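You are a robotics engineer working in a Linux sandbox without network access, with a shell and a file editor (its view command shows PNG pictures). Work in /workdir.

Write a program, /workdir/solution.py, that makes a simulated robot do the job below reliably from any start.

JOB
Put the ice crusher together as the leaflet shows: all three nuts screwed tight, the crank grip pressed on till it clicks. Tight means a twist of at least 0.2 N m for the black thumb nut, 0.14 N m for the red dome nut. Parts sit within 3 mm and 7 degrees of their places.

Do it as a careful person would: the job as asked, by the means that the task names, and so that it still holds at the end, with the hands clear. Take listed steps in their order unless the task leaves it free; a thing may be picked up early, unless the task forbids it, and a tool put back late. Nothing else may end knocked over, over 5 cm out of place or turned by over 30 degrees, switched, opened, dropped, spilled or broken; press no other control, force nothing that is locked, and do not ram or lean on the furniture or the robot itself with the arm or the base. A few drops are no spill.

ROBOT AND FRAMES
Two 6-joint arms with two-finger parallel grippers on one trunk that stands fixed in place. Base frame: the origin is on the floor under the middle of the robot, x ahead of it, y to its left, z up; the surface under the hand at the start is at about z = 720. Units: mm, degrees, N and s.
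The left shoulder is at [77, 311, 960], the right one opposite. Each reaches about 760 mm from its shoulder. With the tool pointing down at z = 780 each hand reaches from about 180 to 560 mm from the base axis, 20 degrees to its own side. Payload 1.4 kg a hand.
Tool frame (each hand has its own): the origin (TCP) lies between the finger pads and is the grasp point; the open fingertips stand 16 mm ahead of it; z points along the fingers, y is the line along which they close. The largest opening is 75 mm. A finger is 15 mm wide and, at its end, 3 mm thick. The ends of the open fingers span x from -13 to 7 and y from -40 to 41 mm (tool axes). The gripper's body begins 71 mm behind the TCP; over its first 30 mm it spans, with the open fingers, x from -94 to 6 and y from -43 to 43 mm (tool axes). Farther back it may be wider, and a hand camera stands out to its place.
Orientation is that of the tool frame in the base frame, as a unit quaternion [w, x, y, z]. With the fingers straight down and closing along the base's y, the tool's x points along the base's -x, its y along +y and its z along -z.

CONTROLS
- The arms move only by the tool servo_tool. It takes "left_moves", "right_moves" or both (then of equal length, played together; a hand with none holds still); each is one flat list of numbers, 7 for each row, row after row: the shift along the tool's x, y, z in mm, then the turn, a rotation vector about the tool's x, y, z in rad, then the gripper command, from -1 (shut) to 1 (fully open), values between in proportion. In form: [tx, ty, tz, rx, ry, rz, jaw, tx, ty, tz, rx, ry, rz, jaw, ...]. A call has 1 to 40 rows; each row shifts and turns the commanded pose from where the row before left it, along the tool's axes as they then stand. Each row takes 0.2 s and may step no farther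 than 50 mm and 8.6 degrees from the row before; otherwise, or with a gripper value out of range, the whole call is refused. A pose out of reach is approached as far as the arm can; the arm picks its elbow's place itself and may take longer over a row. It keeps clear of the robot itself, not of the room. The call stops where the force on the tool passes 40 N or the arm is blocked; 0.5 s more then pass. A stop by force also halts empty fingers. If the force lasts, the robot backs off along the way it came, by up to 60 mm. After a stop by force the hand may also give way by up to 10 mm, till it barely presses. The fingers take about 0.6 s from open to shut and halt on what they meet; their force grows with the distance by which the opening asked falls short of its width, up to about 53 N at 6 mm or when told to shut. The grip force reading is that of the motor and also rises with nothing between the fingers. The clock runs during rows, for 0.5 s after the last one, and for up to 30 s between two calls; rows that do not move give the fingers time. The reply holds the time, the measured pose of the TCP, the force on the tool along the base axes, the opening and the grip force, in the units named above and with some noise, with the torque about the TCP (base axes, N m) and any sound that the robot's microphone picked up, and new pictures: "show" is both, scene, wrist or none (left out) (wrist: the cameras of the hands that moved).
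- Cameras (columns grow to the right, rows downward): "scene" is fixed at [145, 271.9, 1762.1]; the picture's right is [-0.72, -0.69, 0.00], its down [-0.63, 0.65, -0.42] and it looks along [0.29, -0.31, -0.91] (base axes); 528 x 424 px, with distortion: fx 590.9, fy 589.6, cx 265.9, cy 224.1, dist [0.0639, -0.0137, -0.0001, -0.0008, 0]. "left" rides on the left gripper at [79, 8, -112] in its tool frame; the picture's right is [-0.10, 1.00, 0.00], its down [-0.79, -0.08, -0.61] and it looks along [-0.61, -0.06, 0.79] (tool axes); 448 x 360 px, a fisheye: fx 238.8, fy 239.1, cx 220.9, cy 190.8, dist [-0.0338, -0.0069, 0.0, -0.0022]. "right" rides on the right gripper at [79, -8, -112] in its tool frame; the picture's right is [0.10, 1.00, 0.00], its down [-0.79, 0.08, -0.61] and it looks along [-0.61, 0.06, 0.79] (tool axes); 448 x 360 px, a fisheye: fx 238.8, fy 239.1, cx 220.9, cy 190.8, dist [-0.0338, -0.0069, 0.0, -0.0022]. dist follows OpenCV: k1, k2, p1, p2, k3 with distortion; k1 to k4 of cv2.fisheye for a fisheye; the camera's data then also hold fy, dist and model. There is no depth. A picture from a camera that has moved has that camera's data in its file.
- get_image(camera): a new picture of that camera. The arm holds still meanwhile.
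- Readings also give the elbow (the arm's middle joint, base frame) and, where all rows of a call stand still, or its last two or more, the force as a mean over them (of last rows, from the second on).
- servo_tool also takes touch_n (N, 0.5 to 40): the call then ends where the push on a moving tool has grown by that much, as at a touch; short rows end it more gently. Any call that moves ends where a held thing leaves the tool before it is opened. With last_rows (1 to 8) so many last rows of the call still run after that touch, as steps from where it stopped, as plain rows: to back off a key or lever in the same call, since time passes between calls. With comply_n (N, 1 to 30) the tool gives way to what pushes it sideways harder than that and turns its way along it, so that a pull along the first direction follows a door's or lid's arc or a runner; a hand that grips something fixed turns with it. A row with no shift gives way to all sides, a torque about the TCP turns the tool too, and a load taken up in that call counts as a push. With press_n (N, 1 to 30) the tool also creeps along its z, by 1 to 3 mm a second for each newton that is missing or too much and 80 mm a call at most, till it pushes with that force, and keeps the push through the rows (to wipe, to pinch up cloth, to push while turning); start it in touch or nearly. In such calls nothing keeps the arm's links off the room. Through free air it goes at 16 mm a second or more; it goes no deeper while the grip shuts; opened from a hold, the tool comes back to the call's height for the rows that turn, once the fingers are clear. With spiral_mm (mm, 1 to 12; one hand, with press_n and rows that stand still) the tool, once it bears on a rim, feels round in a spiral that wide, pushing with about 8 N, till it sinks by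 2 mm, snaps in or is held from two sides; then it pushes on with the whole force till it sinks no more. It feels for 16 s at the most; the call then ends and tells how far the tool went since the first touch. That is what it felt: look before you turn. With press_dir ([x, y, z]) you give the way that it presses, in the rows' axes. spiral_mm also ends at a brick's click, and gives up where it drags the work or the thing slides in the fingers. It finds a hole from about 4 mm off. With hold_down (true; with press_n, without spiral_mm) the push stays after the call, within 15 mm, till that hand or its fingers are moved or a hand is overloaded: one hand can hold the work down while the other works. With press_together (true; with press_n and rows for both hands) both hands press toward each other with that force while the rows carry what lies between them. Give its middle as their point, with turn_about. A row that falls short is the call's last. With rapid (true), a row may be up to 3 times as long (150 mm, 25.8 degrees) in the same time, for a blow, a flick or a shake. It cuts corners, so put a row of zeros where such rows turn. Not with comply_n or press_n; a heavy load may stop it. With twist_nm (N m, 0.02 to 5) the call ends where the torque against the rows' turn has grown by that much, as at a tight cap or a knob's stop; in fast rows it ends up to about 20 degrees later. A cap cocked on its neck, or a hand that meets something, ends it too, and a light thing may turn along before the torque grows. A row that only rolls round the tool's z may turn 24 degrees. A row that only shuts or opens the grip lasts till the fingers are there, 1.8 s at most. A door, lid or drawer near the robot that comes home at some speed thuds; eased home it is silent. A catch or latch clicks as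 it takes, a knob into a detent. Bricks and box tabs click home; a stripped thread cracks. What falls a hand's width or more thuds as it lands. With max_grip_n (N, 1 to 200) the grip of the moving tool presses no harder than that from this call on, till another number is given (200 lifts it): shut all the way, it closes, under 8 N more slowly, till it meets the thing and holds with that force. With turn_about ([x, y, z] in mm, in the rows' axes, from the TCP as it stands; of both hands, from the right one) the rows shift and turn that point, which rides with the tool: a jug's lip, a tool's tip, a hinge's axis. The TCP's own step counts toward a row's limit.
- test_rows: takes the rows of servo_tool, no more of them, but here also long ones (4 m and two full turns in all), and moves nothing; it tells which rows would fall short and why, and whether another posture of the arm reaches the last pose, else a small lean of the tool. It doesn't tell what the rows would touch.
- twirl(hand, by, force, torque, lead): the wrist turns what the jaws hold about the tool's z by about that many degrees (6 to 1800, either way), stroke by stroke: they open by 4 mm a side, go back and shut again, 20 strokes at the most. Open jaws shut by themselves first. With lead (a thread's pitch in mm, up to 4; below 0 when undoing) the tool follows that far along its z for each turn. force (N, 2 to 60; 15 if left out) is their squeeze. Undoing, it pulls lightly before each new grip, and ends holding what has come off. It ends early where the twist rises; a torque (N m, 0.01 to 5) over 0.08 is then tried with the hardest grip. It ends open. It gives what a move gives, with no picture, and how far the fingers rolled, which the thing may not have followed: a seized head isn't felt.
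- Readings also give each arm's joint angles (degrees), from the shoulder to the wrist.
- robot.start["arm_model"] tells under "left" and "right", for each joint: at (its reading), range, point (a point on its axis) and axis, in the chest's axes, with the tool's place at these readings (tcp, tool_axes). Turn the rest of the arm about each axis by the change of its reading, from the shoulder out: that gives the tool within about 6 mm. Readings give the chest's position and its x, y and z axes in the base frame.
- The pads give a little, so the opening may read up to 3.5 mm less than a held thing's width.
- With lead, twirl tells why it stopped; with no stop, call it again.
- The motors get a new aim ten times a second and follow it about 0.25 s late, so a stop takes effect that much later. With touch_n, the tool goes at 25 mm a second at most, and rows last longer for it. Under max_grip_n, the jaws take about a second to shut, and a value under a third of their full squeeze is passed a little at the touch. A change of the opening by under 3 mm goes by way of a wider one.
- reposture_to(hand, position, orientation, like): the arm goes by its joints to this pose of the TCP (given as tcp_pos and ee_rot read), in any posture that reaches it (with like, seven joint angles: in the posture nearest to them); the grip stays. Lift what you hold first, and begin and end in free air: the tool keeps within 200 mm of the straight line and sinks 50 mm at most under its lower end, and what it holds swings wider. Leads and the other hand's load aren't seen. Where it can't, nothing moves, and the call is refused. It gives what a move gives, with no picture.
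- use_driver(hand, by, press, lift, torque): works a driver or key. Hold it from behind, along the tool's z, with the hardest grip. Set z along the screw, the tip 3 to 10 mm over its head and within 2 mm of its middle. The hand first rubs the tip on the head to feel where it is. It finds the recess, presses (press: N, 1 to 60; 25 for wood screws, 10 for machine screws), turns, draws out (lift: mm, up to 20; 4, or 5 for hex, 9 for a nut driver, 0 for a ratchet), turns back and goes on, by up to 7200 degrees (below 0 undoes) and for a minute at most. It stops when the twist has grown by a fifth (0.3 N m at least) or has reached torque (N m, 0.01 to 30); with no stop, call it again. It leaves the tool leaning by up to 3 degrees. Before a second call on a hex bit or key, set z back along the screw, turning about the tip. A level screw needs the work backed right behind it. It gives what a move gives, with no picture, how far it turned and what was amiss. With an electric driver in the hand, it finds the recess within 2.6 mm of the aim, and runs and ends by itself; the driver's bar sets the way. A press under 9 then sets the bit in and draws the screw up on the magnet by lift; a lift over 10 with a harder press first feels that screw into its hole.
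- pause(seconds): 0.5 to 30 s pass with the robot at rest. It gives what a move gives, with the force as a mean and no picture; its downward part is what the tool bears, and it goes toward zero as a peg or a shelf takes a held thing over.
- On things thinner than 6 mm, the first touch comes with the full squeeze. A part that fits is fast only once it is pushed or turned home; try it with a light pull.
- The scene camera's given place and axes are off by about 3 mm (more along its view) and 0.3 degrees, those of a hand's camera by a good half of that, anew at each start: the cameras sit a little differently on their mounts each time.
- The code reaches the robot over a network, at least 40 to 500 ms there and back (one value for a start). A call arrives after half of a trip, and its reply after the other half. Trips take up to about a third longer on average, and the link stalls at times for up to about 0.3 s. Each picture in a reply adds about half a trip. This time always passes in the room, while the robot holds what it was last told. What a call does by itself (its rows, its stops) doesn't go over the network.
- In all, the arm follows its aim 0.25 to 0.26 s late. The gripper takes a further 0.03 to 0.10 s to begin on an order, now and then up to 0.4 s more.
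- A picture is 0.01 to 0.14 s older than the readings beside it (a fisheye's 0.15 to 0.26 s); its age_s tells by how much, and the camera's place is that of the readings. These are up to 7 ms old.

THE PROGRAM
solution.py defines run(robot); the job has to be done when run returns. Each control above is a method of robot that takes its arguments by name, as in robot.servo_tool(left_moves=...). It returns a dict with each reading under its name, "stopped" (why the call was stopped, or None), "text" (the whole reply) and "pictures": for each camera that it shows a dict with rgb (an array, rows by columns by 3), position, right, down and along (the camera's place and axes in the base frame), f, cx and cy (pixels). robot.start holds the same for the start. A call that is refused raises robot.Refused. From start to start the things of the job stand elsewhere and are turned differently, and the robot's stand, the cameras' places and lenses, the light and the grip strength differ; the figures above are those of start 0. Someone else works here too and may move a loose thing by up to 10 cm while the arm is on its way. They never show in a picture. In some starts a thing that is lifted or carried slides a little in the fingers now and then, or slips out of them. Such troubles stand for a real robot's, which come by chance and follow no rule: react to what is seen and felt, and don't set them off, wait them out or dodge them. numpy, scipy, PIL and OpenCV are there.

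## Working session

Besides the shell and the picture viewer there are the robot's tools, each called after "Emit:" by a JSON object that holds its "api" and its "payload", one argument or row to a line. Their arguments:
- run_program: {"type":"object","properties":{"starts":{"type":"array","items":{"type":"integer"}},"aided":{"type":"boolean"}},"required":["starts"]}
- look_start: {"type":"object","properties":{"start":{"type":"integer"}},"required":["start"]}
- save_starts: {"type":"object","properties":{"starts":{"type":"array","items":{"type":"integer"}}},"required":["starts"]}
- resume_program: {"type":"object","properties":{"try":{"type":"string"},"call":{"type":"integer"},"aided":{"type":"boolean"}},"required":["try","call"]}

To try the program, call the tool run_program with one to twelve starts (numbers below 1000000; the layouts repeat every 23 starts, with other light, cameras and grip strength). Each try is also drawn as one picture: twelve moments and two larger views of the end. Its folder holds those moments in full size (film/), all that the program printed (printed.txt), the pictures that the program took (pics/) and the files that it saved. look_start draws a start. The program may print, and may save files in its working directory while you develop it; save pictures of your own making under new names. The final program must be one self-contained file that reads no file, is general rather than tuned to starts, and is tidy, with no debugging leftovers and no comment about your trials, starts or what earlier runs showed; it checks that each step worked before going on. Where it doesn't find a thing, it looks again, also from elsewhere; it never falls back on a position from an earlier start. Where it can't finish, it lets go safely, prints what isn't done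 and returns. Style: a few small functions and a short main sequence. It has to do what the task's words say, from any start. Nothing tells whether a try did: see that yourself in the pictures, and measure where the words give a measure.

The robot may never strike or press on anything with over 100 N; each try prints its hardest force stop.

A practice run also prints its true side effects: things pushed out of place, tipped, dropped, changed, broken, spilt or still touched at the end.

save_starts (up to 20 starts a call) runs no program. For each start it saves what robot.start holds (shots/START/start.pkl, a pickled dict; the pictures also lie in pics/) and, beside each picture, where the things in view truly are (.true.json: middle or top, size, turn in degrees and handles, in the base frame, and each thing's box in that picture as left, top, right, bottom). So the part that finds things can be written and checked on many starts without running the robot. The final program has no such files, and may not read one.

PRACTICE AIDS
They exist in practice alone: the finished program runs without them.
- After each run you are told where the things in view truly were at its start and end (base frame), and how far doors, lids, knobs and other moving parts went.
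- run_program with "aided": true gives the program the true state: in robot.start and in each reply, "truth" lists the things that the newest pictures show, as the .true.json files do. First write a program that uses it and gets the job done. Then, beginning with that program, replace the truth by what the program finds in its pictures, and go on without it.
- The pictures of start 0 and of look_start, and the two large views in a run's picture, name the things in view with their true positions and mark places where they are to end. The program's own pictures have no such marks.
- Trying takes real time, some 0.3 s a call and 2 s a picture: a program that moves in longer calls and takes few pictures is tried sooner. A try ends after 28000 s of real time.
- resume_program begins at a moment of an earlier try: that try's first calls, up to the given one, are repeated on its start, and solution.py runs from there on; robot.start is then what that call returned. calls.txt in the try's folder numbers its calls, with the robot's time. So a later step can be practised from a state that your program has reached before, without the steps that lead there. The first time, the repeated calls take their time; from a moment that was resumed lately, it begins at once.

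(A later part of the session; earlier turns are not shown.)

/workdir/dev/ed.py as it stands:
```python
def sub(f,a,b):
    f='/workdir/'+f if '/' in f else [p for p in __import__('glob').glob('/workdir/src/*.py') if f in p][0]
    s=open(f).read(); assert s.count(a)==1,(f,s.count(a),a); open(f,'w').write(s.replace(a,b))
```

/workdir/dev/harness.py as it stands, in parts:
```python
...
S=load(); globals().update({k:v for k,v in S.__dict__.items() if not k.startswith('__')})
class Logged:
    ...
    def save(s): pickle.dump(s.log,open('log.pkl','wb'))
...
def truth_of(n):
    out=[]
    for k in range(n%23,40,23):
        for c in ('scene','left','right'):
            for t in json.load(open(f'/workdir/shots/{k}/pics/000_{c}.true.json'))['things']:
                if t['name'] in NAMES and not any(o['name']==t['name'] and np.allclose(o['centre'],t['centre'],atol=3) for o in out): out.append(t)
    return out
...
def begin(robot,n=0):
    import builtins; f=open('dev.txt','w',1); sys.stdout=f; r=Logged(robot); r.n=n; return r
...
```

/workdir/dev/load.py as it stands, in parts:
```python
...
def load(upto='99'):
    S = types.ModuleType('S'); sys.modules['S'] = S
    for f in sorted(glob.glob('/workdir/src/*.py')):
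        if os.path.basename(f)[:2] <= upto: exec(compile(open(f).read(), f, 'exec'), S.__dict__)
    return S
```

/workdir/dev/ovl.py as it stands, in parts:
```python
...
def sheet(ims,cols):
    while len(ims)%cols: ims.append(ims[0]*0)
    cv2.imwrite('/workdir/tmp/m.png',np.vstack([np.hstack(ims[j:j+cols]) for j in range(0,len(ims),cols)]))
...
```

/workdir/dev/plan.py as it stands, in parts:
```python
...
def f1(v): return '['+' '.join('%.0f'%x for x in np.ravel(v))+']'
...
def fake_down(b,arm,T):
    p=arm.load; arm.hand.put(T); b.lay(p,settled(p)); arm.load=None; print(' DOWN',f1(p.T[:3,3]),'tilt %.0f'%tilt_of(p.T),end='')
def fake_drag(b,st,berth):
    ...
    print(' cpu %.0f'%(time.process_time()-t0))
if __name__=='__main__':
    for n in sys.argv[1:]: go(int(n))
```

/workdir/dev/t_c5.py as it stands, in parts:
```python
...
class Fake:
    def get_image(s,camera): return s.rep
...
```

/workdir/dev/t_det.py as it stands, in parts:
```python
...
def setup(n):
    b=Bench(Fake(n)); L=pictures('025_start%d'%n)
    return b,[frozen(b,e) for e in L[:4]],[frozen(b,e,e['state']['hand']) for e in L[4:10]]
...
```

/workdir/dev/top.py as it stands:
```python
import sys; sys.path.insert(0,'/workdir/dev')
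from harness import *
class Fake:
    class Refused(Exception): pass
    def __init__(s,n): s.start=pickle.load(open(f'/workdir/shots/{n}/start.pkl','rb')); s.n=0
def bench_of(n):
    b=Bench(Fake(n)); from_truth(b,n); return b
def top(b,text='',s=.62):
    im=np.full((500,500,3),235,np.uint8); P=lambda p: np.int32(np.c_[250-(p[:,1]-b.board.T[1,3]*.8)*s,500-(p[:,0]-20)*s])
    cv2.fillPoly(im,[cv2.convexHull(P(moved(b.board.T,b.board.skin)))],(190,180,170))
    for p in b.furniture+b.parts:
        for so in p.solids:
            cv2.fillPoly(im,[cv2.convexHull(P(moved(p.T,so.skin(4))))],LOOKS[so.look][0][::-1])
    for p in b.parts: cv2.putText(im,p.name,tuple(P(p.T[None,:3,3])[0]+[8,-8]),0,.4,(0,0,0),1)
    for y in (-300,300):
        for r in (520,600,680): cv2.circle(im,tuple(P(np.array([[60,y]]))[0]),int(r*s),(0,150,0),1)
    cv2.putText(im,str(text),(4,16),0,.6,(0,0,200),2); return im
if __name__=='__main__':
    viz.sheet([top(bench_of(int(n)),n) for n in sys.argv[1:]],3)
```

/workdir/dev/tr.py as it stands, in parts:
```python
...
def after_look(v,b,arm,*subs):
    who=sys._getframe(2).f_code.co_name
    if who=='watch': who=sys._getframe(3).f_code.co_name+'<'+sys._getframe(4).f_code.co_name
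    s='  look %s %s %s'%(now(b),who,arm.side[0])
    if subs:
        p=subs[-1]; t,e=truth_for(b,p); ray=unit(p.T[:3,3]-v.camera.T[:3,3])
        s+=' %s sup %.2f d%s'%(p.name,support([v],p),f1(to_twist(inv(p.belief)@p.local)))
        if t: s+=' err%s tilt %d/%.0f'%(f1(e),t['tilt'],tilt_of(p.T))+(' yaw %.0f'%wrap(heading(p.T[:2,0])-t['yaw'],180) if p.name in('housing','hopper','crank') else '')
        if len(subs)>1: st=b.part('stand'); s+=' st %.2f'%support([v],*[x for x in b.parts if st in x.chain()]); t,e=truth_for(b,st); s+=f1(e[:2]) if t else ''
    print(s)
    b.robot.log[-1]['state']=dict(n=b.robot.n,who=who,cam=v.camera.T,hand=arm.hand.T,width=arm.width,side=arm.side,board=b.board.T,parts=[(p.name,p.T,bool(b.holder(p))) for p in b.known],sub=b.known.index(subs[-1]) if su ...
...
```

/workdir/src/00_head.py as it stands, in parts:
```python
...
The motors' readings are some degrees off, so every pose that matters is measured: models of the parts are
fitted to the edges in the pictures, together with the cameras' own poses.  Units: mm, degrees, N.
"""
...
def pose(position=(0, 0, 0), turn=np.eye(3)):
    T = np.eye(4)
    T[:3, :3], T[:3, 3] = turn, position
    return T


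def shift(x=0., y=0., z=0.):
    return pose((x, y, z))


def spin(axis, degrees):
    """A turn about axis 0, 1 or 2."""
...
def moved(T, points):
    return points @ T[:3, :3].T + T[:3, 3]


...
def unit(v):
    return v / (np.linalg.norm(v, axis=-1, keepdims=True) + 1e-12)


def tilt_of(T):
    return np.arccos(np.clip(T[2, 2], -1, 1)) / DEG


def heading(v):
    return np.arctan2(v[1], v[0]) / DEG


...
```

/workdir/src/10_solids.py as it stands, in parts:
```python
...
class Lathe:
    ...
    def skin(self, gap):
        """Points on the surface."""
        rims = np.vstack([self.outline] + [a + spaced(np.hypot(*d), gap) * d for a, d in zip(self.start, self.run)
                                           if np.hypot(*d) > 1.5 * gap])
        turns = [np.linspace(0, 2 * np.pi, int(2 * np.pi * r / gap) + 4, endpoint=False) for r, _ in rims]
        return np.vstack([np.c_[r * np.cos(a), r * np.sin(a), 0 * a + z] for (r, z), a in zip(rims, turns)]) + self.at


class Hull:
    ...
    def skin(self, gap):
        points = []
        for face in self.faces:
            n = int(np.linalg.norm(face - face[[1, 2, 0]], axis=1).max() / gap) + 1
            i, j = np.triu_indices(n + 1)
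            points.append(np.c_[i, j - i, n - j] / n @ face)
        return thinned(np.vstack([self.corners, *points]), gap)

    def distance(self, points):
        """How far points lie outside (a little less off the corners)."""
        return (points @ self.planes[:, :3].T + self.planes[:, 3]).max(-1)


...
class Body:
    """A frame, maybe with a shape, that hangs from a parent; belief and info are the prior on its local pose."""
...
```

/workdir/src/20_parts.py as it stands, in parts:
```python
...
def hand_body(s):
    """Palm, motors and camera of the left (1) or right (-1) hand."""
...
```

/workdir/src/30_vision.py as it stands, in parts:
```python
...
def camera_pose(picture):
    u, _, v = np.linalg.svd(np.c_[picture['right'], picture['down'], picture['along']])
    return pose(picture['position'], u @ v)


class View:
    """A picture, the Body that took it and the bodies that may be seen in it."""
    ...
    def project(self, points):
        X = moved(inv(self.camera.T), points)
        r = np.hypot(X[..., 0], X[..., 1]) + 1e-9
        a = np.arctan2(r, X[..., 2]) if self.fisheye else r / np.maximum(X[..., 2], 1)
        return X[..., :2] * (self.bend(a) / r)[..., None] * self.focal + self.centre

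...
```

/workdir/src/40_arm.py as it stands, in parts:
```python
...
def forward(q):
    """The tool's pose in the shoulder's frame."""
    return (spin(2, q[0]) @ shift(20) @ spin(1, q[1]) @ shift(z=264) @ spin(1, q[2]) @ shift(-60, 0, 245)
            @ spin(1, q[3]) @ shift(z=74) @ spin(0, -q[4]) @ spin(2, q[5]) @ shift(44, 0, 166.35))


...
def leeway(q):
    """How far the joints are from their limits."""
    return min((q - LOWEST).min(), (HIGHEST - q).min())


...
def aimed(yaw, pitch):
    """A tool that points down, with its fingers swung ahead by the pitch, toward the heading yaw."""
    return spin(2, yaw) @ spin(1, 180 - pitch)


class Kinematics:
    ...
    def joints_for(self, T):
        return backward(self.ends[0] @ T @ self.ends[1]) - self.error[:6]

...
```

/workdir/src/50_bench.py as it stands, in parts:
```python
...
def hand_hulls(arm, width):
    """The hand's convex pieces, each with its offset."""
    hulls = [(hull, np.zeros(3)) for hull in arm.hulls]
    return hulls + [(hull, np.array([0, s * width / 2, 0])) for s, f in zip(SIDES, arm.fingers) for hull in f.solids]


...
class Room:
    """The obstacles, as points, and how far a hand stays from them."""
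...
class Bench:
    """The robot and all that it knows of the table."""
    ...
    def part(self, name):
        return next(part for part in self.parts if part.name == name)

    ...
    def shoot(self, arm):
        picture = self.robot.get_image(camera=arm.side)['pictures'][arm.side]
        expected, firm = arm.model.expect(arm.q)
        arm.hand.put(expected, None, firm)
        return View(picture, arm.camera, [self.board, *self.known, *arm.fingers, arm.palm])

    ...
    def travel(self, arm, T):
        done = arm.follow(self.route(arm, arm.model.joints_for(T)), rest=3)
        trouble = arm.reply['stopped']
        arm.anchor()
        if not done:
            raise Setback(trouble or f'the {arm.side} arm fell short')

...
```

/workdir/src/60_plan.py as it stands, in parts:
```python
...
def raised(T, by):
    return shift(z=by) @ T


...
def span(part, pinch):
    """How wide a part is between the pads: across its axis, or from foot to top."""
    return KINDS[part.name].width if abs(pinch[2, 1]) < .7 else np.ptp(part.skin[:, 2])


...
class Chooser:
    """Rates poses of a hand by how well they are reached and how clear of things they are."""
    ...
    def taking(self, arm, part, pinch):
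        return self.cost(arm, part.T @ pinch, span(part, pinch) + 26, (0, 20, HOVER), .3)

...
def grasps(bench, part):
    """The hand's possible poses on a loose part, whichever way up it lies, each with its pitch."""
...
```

```bash
cd /workdir; cat > dev/t_trunk4.py <<'E'
import sys; sys.path.insert(0,'/workdir/dev')
from t_det import *
ims=[]
for n,ks in ((8,(4,7,9)),(6,(8,)),(17,(8,5))):
    V=sum(setup(n)[1:],[])
    for k in ks:
        v=V[k]; im=cv2.resize(np.clip(255*(v.rgb/230)**.6,0,255).astype(np.uint8)[...,::-1],None,fx=1.15,fy=1.15)
        for z,c in ((851,(0,255,0)),(820,(0,255,255))):
            pts=np.array([(158,y,z) for y in range(-420,421,10)]+[(x,s*420,z) for s in (-1,1) for x in range(0,158,10)],float)
            for p in v.project(pts)*1.15: cv2.circle(im,tuple(int(x) for x in p),1,c,-1)
        ims.append(im)
sheet(ims,3)
E
python3 dev/t_trunk4.py
```

```text
(no output)
```

View /workdir/tmp/m.png

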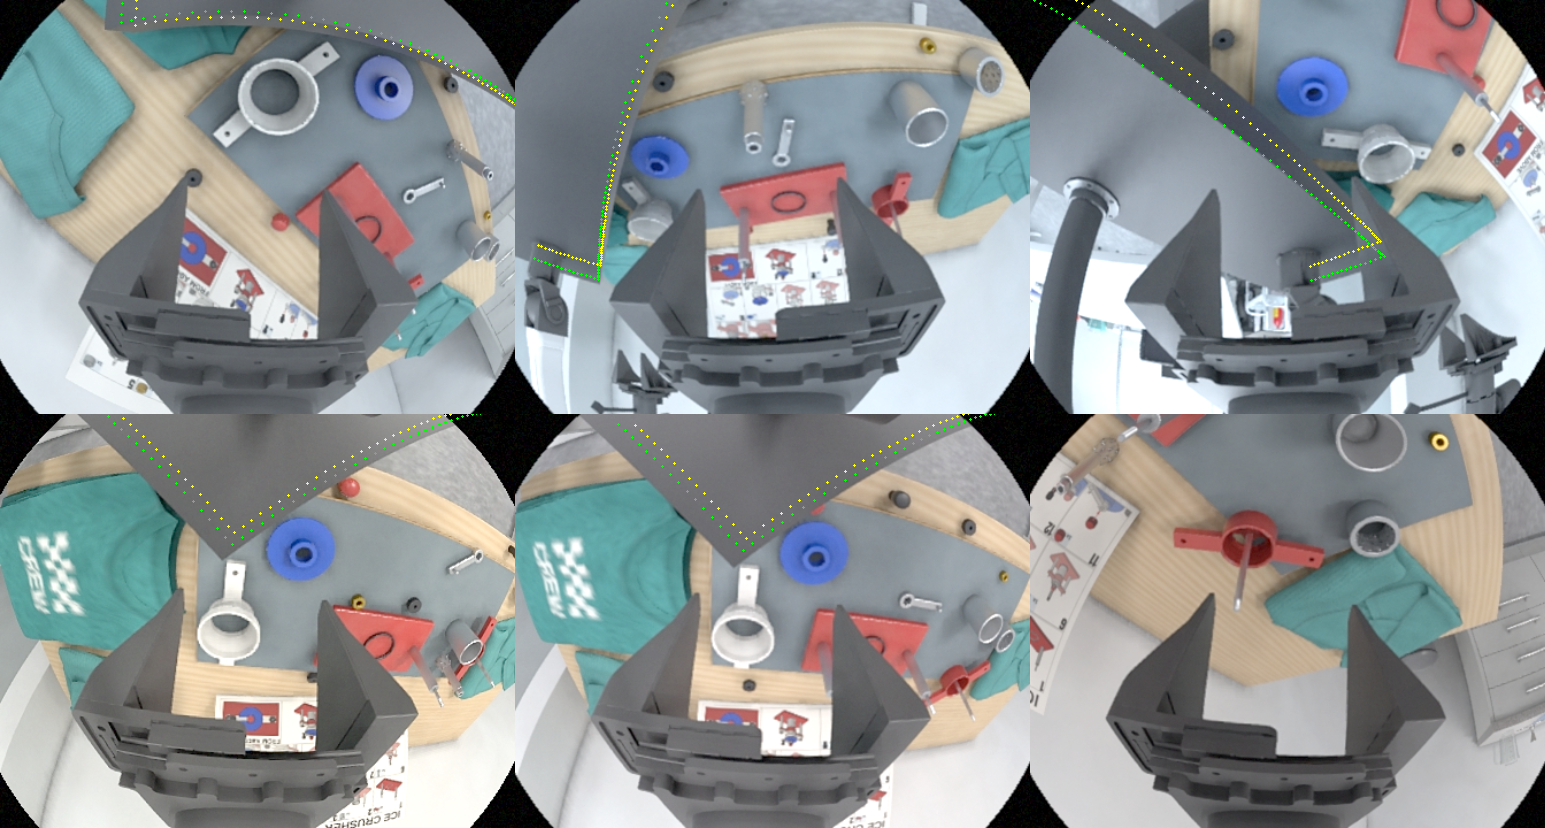

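```bash
cd /workdir; python3 - <<'E'
import sys; sys.path.insert(0,'dev')
from ed import sub
sub('50_',"box('hand', (0, 166), (-433, 433), (777, 903))","box('hand', (0, 164), (-440, 440), (777, 858))")
sub('60_',"""        self.room, self.known = Room(bench, part), {}
""","""        self.room, self.known = Room(bench, part), {}
        self.chest = bench.chest.skin[bench.chest.skin[:, 0] > 120]
""")
sub('60_',"""        gap = min(self.room.gap(hulls, raised(T, h), 12) for h in heights)
""","""        gap = min(self.room.gap(hulls, raised(T, h), 12) for h in heights)
        for h in heights if T[0, 3] < 320 else ():      # the robot keeps its palms and fingers farther from its chest
            gap = min(gap, *(hull.distance(moved(inv(raised(T, h)), self.chest) - offset).min() - 16
                             for hull, offset in hulls[:1] + hulls[-6:]))
""")
E
cat > dev/diag.py <<'E'
"""diag.py layout name [x y]: why can't it be taken"""
import sys; sys.path.insert(0,'/workdir/dev')
from top import *
from plan import f1
def why(b,p,extra=26,top=6):
    ch=Chooser(b,p); out=[]
    bodies=[x for x in b.known+b.furniture if x is not p]
    for arm in b.arms:
        for pinch,pitch in grasps(b,p):
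            T=p.T@pinch; qs=np.array([arm.model.joints_for(raised(T,h)) for h in (0,HOVER)]); m=np.minimum(qs-LOWEST,HIGHEST-qs).min(0)
            hulls=hand_hulls(arm,span(p,pinch)+extra); gap=min(ch.room.gap(hulls,raised(T,h),12) for h in (0,20,HOVER))
            out.append((min(m.min(),gap-2.5),arm,pitch,T,m,gap,hulls,ch.taking(arm,p,pinch)))
    for s,arm,pitch,T,m,gap,hulls,c in sorted(out,key=lambda o:-o[0])[:top]:
        g=[(min(h.distance(moved(inv(raised(T,z)),moved(x.T,x.skin))-o).min() for z in (0,20,HOVER)),x.name,k) for x in bodies for k,(h,o) in enumerate(hulls)]
        print('  ',arm.side[0],'pitch',pitch,'yaw %.0f'%heading((T@inv(aimed(0,pitch)))[:2,0]),'J%d %.1f'%(m.argmin()+1,m.min()),'gap %.1f'%gap,'%.1f %s/%d'%min(g),'cost %.1f'%c)
if __name__=='__main__':
  for a in sys.argv[1:]:
    n,name=a.split(':'); b=bench_of(int(n))
    for p in b.parts:
        if p.name not in WINGED: p.put(pose(p.T[:3,3],b.board.T[:3,:3]),None,FLAT)
    for t in truth_of(int(n)):
        if t['tilt']>45:
            p=min(b.parts,key=lambda p:np.linalg.norm(p.T[:2,3]-t['centre'][:2])); b.lay(p,shift(*t['centre'])@spin(2,{4:177,14:-66}.get(int(n),0))@spin(1,t['tilt'])@shift(z=-7.5))
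    for p in b.parts:
        if p.name==name: print(n,name,f1(p.T[:3,3]),'tilt %.0f'%tilt_of(p.T),'stand',f1(b.part('stand').T[:2,3]),'rel',f1(moved(inv(b.part('stand').T),p.T[:3,3]))); why(b,p,top=4)
E
python3 dev/diag.py 4:nut 4:dome 8:nut 3:dome 17:dome 6:nut 9:nut 10:nut 14:nut 22:nut 16:crank 22:crank 6:bush 11:nut
```

```text
4 nut [187 -95 720] tilt 0 stand [501 22] rel [230 -243 -9]
   l pitch -30 yaw 0 J4 12.5 gap 4.3 4.3 lid/10 cost inf
   r pitch -30 yaw 0 J4 31.5 gap 4.3 4.3 lid/10 cost inf
   l pitch -30 yaw 15 J4 27.4 gap 3.1 3.1 lid/7 cost inf
   r pitch -30 yaw -15 J4 38.8 gap 3.1 3.1 lid/10 cost inf
4 nut [215 43 732] tilt 90 stand [501 22] rel [93 -271 4]
   l pitch -30 yaw -3 J4 23.6 gap 9.0 19.3 chest/4 cost 2.7
   r pitch -30 yaw -3 J4 19.1 gap 9.0 18.7 chest/4 cost 3.1
   r pitch 0 yaw 87 J4 37.6 gap -3.8 -3.8 chest/0 cost inf
   r pitch 15 yaw 87 J3 54.6 gap -5.1 -5.1 chest/0 cost inf
4 dome [189 -228 720] tilt 0 stand [501 22] rel [352 -190 -9]
   r pitch -30 yaw -15 J3 36.5 gap 7.0 8.2 chest/5 cost inf
   r pitch -30 yaw 0 J4 34.9 gap 7.0 10.0 chest/4 cost inf
   r pitch -30 yaw 15 J4 33.3 gap 7.0 8.5 chest/8 cost inf
   r pitch -30 yaw -30 J3 32.0 gap 5.6 5.6 chest/5 cost inf
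8 nut [360 -383 720] tilt 0 stand [428 -124] rel [-240 -119 -9]
   r pitch 30 yaw -105 J6 10.4 gap 7.3 7.4 leaflet/8 cost 4.7
   r pitch 30 yaw -90 J6 27.7 gap 7.3 9.2 leaflet/8 cost 3.9
   r pitch 30 yaw -75 J3 33.3 gap 7.3 14.0 leaflet/8 cost 3.5
   r pitch 30 yaw -15 J3 21.3 gap 7.3 13.6 leaflet/5 cost 2.2
8 nut [173 -20 720] tilt 0 stand [428 -124] rel [-89 261 -9]
   l pitch -30 yaw -15 J4 15.7 gap -1.0 -1.0 chest/5 cost inf
   r pitch -30 yaw -15 J4 38.9 gap -1.0 -1.0 chest/5 cost inf
   l pitch -30 yaw -30 J4 7.7 gap -2.1 -2.1 chest/5 cost inf
   r pitch -30 yaw -30 J6 37.6 gap -2.1 -2.1 chest/5 cost inf
3 dome [178 -371 729] tilt 0 stand [457 -366] rel [201 -194 0]
   r pitch -30 yaw -15 J4 32.8 gap 0.9 0.9 chest/5 cost inf
   r pitch -30 yaw -0 J4 34.4 gap -1.4 -1.4 lid/7 cost inf
   r pitch -30 yaw 30 J3 29.4 gap -1.4 -1.4 lid/6 cost inf
   r pitch -30 yaw -30 J4 32.2 gap -1.9 -1.9 lid/9 cost inf
17 dome [188 -351 729] tilt 0 stand [430 -403] rel [-134 208 0]
   r pitch -30 yaw 15 J4 35.3 gap -0.1 -0.1 lid/6 cost inf
   r pitch -30 yaw 30 J3 32.3 gap -1.2 -1.2 lid/5 cost inf
   r pitch -30 yaw -45 J4 33.4 gap -1.3 -1.3 lid/10 cost inf
   r pitch -30 yaw -15 J4 32.3 gap -1.8 -1.8 lid/6 cost inf
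6 nut [467 -497 722] tilt 0 stand [457 -366] rel [86 100 -6]
   r pitch 15 yaw -30 J4 49.2 gap 0.8 16.9 stand/4 cost inf
   r pitch 30 yaw -120 J6 8.3 gap 0.8 5.8 stand/5 cost inf
   r pitch 30 yaw -105 J6 25.5 gap 0.8 6.0 stand/5 cost inf
   r pitch 30 yaw -0 J3 61.5 gap 0.8 2.3 stand/2 cost inf
6 nut [424 -281 729] tilt 0 stand [457 -366] rel [-37 -83 0]
   r pitch 30 yaw -45 J3 43.0 gap 7.3 13.9 stand/5 cost 3.1
   r pitch 30 yaw -30 J3 38.7 gap 7.3 7.6 stand/5 cost 2.8
   r pitch 30 yaw -60 J6 42.7 gap 7.2 7.2 stand/8 cost 3.5
   r pitch 42 yaw -45 J3 35.8 gap 7.2 13.7 stand/8 cost 3.4
9 nut [591 -107 720] tilt 0 stand [482 -36] rel [71 109 -9]
   r pitch 30 yaw 45 J3 33.9 gap -1.7 1.0 stand/2 cost inf
   r pitch 30 yaw 60 J3 26.5 gap -1.7 10.4 stand/9 cost inf
   r pitch 30 yaw 75 J3 13.0 gap -1.7 10.7 stand/9 cost inf
   r pitch 42 yaw -45 J3 15.5 gap -1.8 0.9 stand/2 cost inf
9 nut [236 39 720] tilt 0 stand [482 -36] rel [-75 -246 -9]
   l pitch 30 yaw -90 J3 26.2 gap 7.3 9.0 chest/2 cost 5.8
   l pitch 30 yaw -120 J3 35.9 gap 7.3 7.5 chest/0 cost inf
   l pitch 30 yaw -105 J3 30.5 gap 7.3 13.5 chest/0 cost inf
   r pitch 30 yaw 90 J3 41.9 gap 7.3 8.4 chest/2 cost 5.6
10 nut [601 -123 720] tilt 0 stand [482 14] rel [137 119 -9]
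   r pitch 30 yaw 0 J3 33.7 gap 7.3 10.8 stand/2 cost 2.6
   r pitch 30 yaw 15 J3 36.0 gap 7.3 7.6 hopper/4 cost 2.1
   r pitch 30 yaw 60 J3 22.4 gap 7.3 13.0 hopper/4 cost 3.7
   r pitch 42 yaw 60 J3 42.3 gap 7.2 12.2 hopper/4 cost 3.1
10 nut [594 53 720] tilt 0 stand [482 14] rel [-39 112 -9]
   l pitch 30 yaw 15 J3 7.6 gap 1.4 1.4 stand/2 cost inf
   l pitch 30 yaw -60 J3 12.3 gap -1.7 8.4 stand/2 cost inf
   l pitch 30 yaw -45 J3 21.2 gap -1.7 -1.6 stand/2 cost inf
   l pitch 52 yaw -90 J3 3.6 gap -1.8 12.2 stand/6 cost inf
14 nut [586 -6 732] tilt 90 stand [482 14] rel [20 104 4]
   l pitch 42 yaw -66 J3 21.8 gap -8.9 -8.9 stand/2 cost inf
   r pitch 30 yaw 24 J3 14.5 gap -10.7 -10.7 stand/2 cost inf
   l pitch 0 yaw -66 J3 -14.2 gap -0.3 13.7 stand/5 cost inf
   l pitch 15 yaw -66 J3 -14.2 gap -0.0 12.4 stand/6 cost inf
14 nut [378 -22 729] tilt 0 stand [482 14] rel [36 -104 0]
   l pitch 30 yaw -90 J5 57.7 gap 7.3 14.0 stand/8 cost 3.0
   l pitch 30 yaw -75 J3 62.6 gap 7.3 16.0 stand/8 cost 2.6
   l pitch 30 yaw -60 J3 59.9 gap 7.3 17.0 stand/8 cost 2.2
   l pitch 30 yaw -45 J3 59.0 gap 7.3 18.3 stand/8 cost 1.8
22 nut [600 -3 720] tilt 0 stand [482 14] rel [17 118 -9]
   l pitch 42 yaw -75 J3 2.9 gap -1.8 13.3 stand/6 cost inf
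   r pitch 42 yaw 75 J3 5.6 gap -1.8 14.3 stand/2 cost inf
   l pitch 52 yaw -75 J3 25.7 gap -1.8 3.1 stand/2 cost inf
   r pitch 52 yaw 75 J3 26.8 gap -1.8 8.2 stand/2 cost inf
22 nut [620 67 720] tilt 0 stand [482 14] rel [-53 138 -9]
   l pitch 30 yaw -30 J3 9.5 gap 7.3 16.7 stand/2 cost 4.1
   l pitch 42 yaw -60 J3 26.3 gap 7.2 10.1 leaflet/8 cost 3.5
   l pitch 42 yaw -45 J3 36.7 gap 4.8 4.8 stand/2 cost 3.5
   l pitch 30 yaw -45 J3 2.1 gap 7.3 15.1 leaflet/8 cost 6.4
16 crank [584 -10 723] tilt 0 stand [482 14] rel [24 102 -6]
   l pitch 42 yaw -77 J3 13.0 gap 0.2 4.0 stand/2 cost inf
   r pitch 52 yaw 73 J3 39.1 gap 0.2 3.0 stand/9 cost inf
   r pitch 52 yaw 88 J3 14.0 gap 0.2 5.5 stand/9 cost inf
   r pitch -30 yaw -92 J6 -2.4 gap 0.0 0.1 nut/7 cost inf
22 crank [580 -117 725] tilt 0 stand [482 14] rel [131 98 -4]
   r pitch 30 yaw 69 J3 28.1 gap 2.3 14.8 hopper/4 cost inf
   r pitch 30 yaw 84 J3 13.0 gap 2.3 22.3 stand/8 cost inf
   r pitch 30 yaw 39 J3 42.3 gap 2.3 6.0 hopper/4 cost inf
   r pitch 30 yaw 54 J3 37.0 gap 2.3 6.3 hopper/4 cost inf
6 bush [362 -361 729] tilt 0 stand [457 -366] rel [64 -71 0]
   r pitch 52 yaw -45 J3 10.2 gap 1.5 1.5 stand/8 cost inf
   r pitch 42 yaw -45 J3 15.9 gap 1.2 1.2 stand/5 cost inf
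   r pitch 30 yaw -45 J3 24.7 gap 1.2 1.2 stand/5 cost inf
   r pitch 30 yaw -30 J3 21.9 gap 0.2 0.2 stand/5 cost inf
11 nut [352 -27 720] tilt 0 stand [582 14] rel [41 -230 -9]
   l pitch 30 yaw -15 J3 59.1 gap 7.3 27.1 chest/4 cost 2.7
   l pitch 30 yaw 0 J5 56.4 gap 7.3 22.4 grip/6 cost 3.1
   l pitch 30 yaw 15 J6 43.8 gap 7.3 13.6 grip/6 cost 3.5
   r pitch 30 yaw -15 J6 49.1 gap 7.3 23.5 chest/4 cost 3.3
11 nut [730 51 720] tilt 0 stand [582 14] rel [-37 148 -9]
   l pitch 0 yaw -90 J3 -14.2 gap 3.3 3.3 leaflet/8 cost inf
   l pitch 0 yaw -75 J3 -14.2 gap -0.5 -0.5 leaflet/10 cost inf
   l pitch 0 yaw -60 J3 -14.2 gap -8.2 -8.2 leaflet/0 cost inf
   l pitch 0 yaw -45 J3 -14.2 gap -10.2 -10.2 leaflet/0 cost inf
```

```bash
cd /workdir; cat > solution.py <<'E'
import sys; sys.path.insert(0,'/workdir/dev')
from tr import *
def run(robot):
    robot=begin(robot); b=S.Bench(robot); L,R=b.arms; out=[]
    b.board.put(shift(422,14,720)@spin(2,-90),None,FLAT)
    try:
        # the left camera looks sideways at the right hand
        best=None
        for yaw in range(-120,-40,10):
          for pitch in range(60,135,5):
            T=shift(400,110,1060)@aimed(yaw,pitch); q=L.model.joints_for(T)
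            look=(T@L.camera.local)[:3,2]; eye=(T@L.camera.local)[:3,3]
            if leeway(q)>3:
                c=look@unit(np.array([400,-140,1090])-eye)
                if best is None or c>best[0]: best=c,T,q
        print(best); b.travel(L,best[1])
        for yaw in (0,45,90,-45,-90):
            b.travel(R,shift(400,-140,980)@aimed(yaw,20*(yaw==0)))
            v=b.shoot(L); out.append(dict(pic=robot.get_image(camera='left')['pictures']['left'],scene=robot.get_image(camera='scene')['pictures']['scene'],cam=L.camera.T,hand=R.hand.T,q=R.q,w=R.width,read=R.model.shoulder@forward(R.q)))
    finally:
        robot.save(); pickle.dump(out,open('hand.pkl','wb'))
E
```

```text
(no output)
```

Emit:
{"api": "run_program", "payload": {
  "starts": [23],
  "aided": true
}}

```text
start 23: the program ran to its end; ended at 34 s after 27 calls; force stops 0; side effects: none; picture: runs/027_start23/film.png
truly, at the start (base frame, mm): crusher stand middle [482.0, 14.0, 803.0], turned -90.0 degrees; steel catch cup middle [540.0, 184.0, 763.0], turned 3.0 degrees; red mill housing middle [467.0, 259.0, 792.0], turned 0.0 degrees; brass bush middle [618.0, 175.0, 726.0], turned -36.0 degrees; toothed ring middle [326.0, 73.0, 748.0], turned 4.0 degrees; toothed rotor middle [596.0, 11.0, 769.0], turned -100.0 degrees; white hopper middle [467.0, -231.0, 754.0], turned 0.0 degrees; blue hopper lid middle [347.0, -151.0, 741.0], turned 180.0 degrees; crank arm middle [263.0, -52.0, 738.0], turned 124.0 degrees; black thumb nut middle [333.0, -17.0, 736.0], turned -151.0 degrees; black thumb nut middle [427.0, 160.0, 736.0], turned 49.0 degrees; red dome nut middle [236.0, -173.0, 730.0], turned 64.0 degrees; black crank grip middle [587.0, 120.0, 737.0],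 turned -174.0 degrees; crusher parts board middle [422.0, 14.0, 724.0], turned -90.0 degrees; teal t-shirt middle [490.0, 478.0, 734.0]
truly, at the end (base frame, mm): crusher stand middle [482.0, 14.0, 803.0], turned -90.0 degrees; red mill housing middle [467.0, 259.0, 792.0], turned 0.0 degrees; brass bush middle [618.0, 175.0, 726.0], turned -36.0 degrees; toothed ring middle [326.0, 73.0, 748.0], turned 4.0 degrees; toothed rotor middle [596.0, 11.0, 769.0], turned -100.0 degrees; white hopper middle [467.0, -231.0, 754.0], turned 0.0 degrees; blue hopper lid middle [347.0, -151.0, 741.0], turned 180.0 degrees; crank arm middle [263.0, -52.0, 738.0], turned 124.0 degrees; black thumb nut middle [333.0, -17.0, 736.0], turned -151.0 degrees; black thumb nut middle [427.0, 160.0, 736.0], turned 49.0 degrees; red dome nut middle [236.0, -173.0, 730.0], turned 64.0 degrees; black crank grip middle [587.0, 120.0, 737.0], turned -174.0 degrees; crusher parts board middle [422.0, 14.0, 724.0], turned -90.0 degrees; leaflet middle [746.0, -70.0, 853.0], turned -91.0 degrees; folded teal t-shirt middle [402.0, -485.0, 749.0], turned 1.0 degrees; folded teal t-shirt middle [397.0, -467.0, 729.0], turned -1.0 degrees
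```

```bash
cd /workdir; cat runs/027_start23/dev.txt | tail; cat > dev/t_hand2.py <<'E'
import sys; sys.path.insert(0,'/workdir/dev')
from ovl import *
O=pickle.load(open('runs/027_start23/hand.pkl','rb')); ims=[]; sc=[]
for o in O:
    for key,cam,half,L in (('pic',Body('c',local=o['cam']),95,ims),('scene',Body('c',local=S.camera_pose(o['scene'])),90,sc)):
        v=View(o[key],cam); T=o['hand']; c=v.project(moved(T,np.array([-10,0,-120.]))); size=520; z=size/(2*half)
        M=np.array([[z,0,-(c[0]-half)*z],[0,z,-(c[1]-half)*z]])
        im=cv2.warpAffine(np.clip(255*(v.rgb/230)**.5,0,255).astype(np.uint8)[...,::-1],M,(size,size),flags=cv2.INTER_CUBIC)
        for h,col in zip(hand_body(-1),[(0,255,0),(0,255,255),(255,0,0),(255,0,255),(0,0,255)]):
            for a,b in h.lines:
                for p in v.project(moved(T,np.linspace(a,b,6)))@M[:,:2].T+M[:,2]: cv2.circle(im,tuple(int(x) for x in p.round()),1,col,-1)
        L.append(im[::-1,::-1].copy() if key=='pic' else im)
sheet(ims+sc[:1],3)
E
python3 dev/t_hand2.py
```

```text
(np.float64(0.9989012873312507), array([[  -0.  ,    1.  ,    0.  ,  400.  ],
       [   0.5 ,    0.  ,   -0.87,  110.  ],
       [  -0.87,    0.  ,   -0.5 , 1060.  ],
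       [   0.  ,    0.  ,    0.  ,    1.  ]]), array([-11.3 ,  11.54,  84.77,  64.94, -58.13,  68.22]))
```

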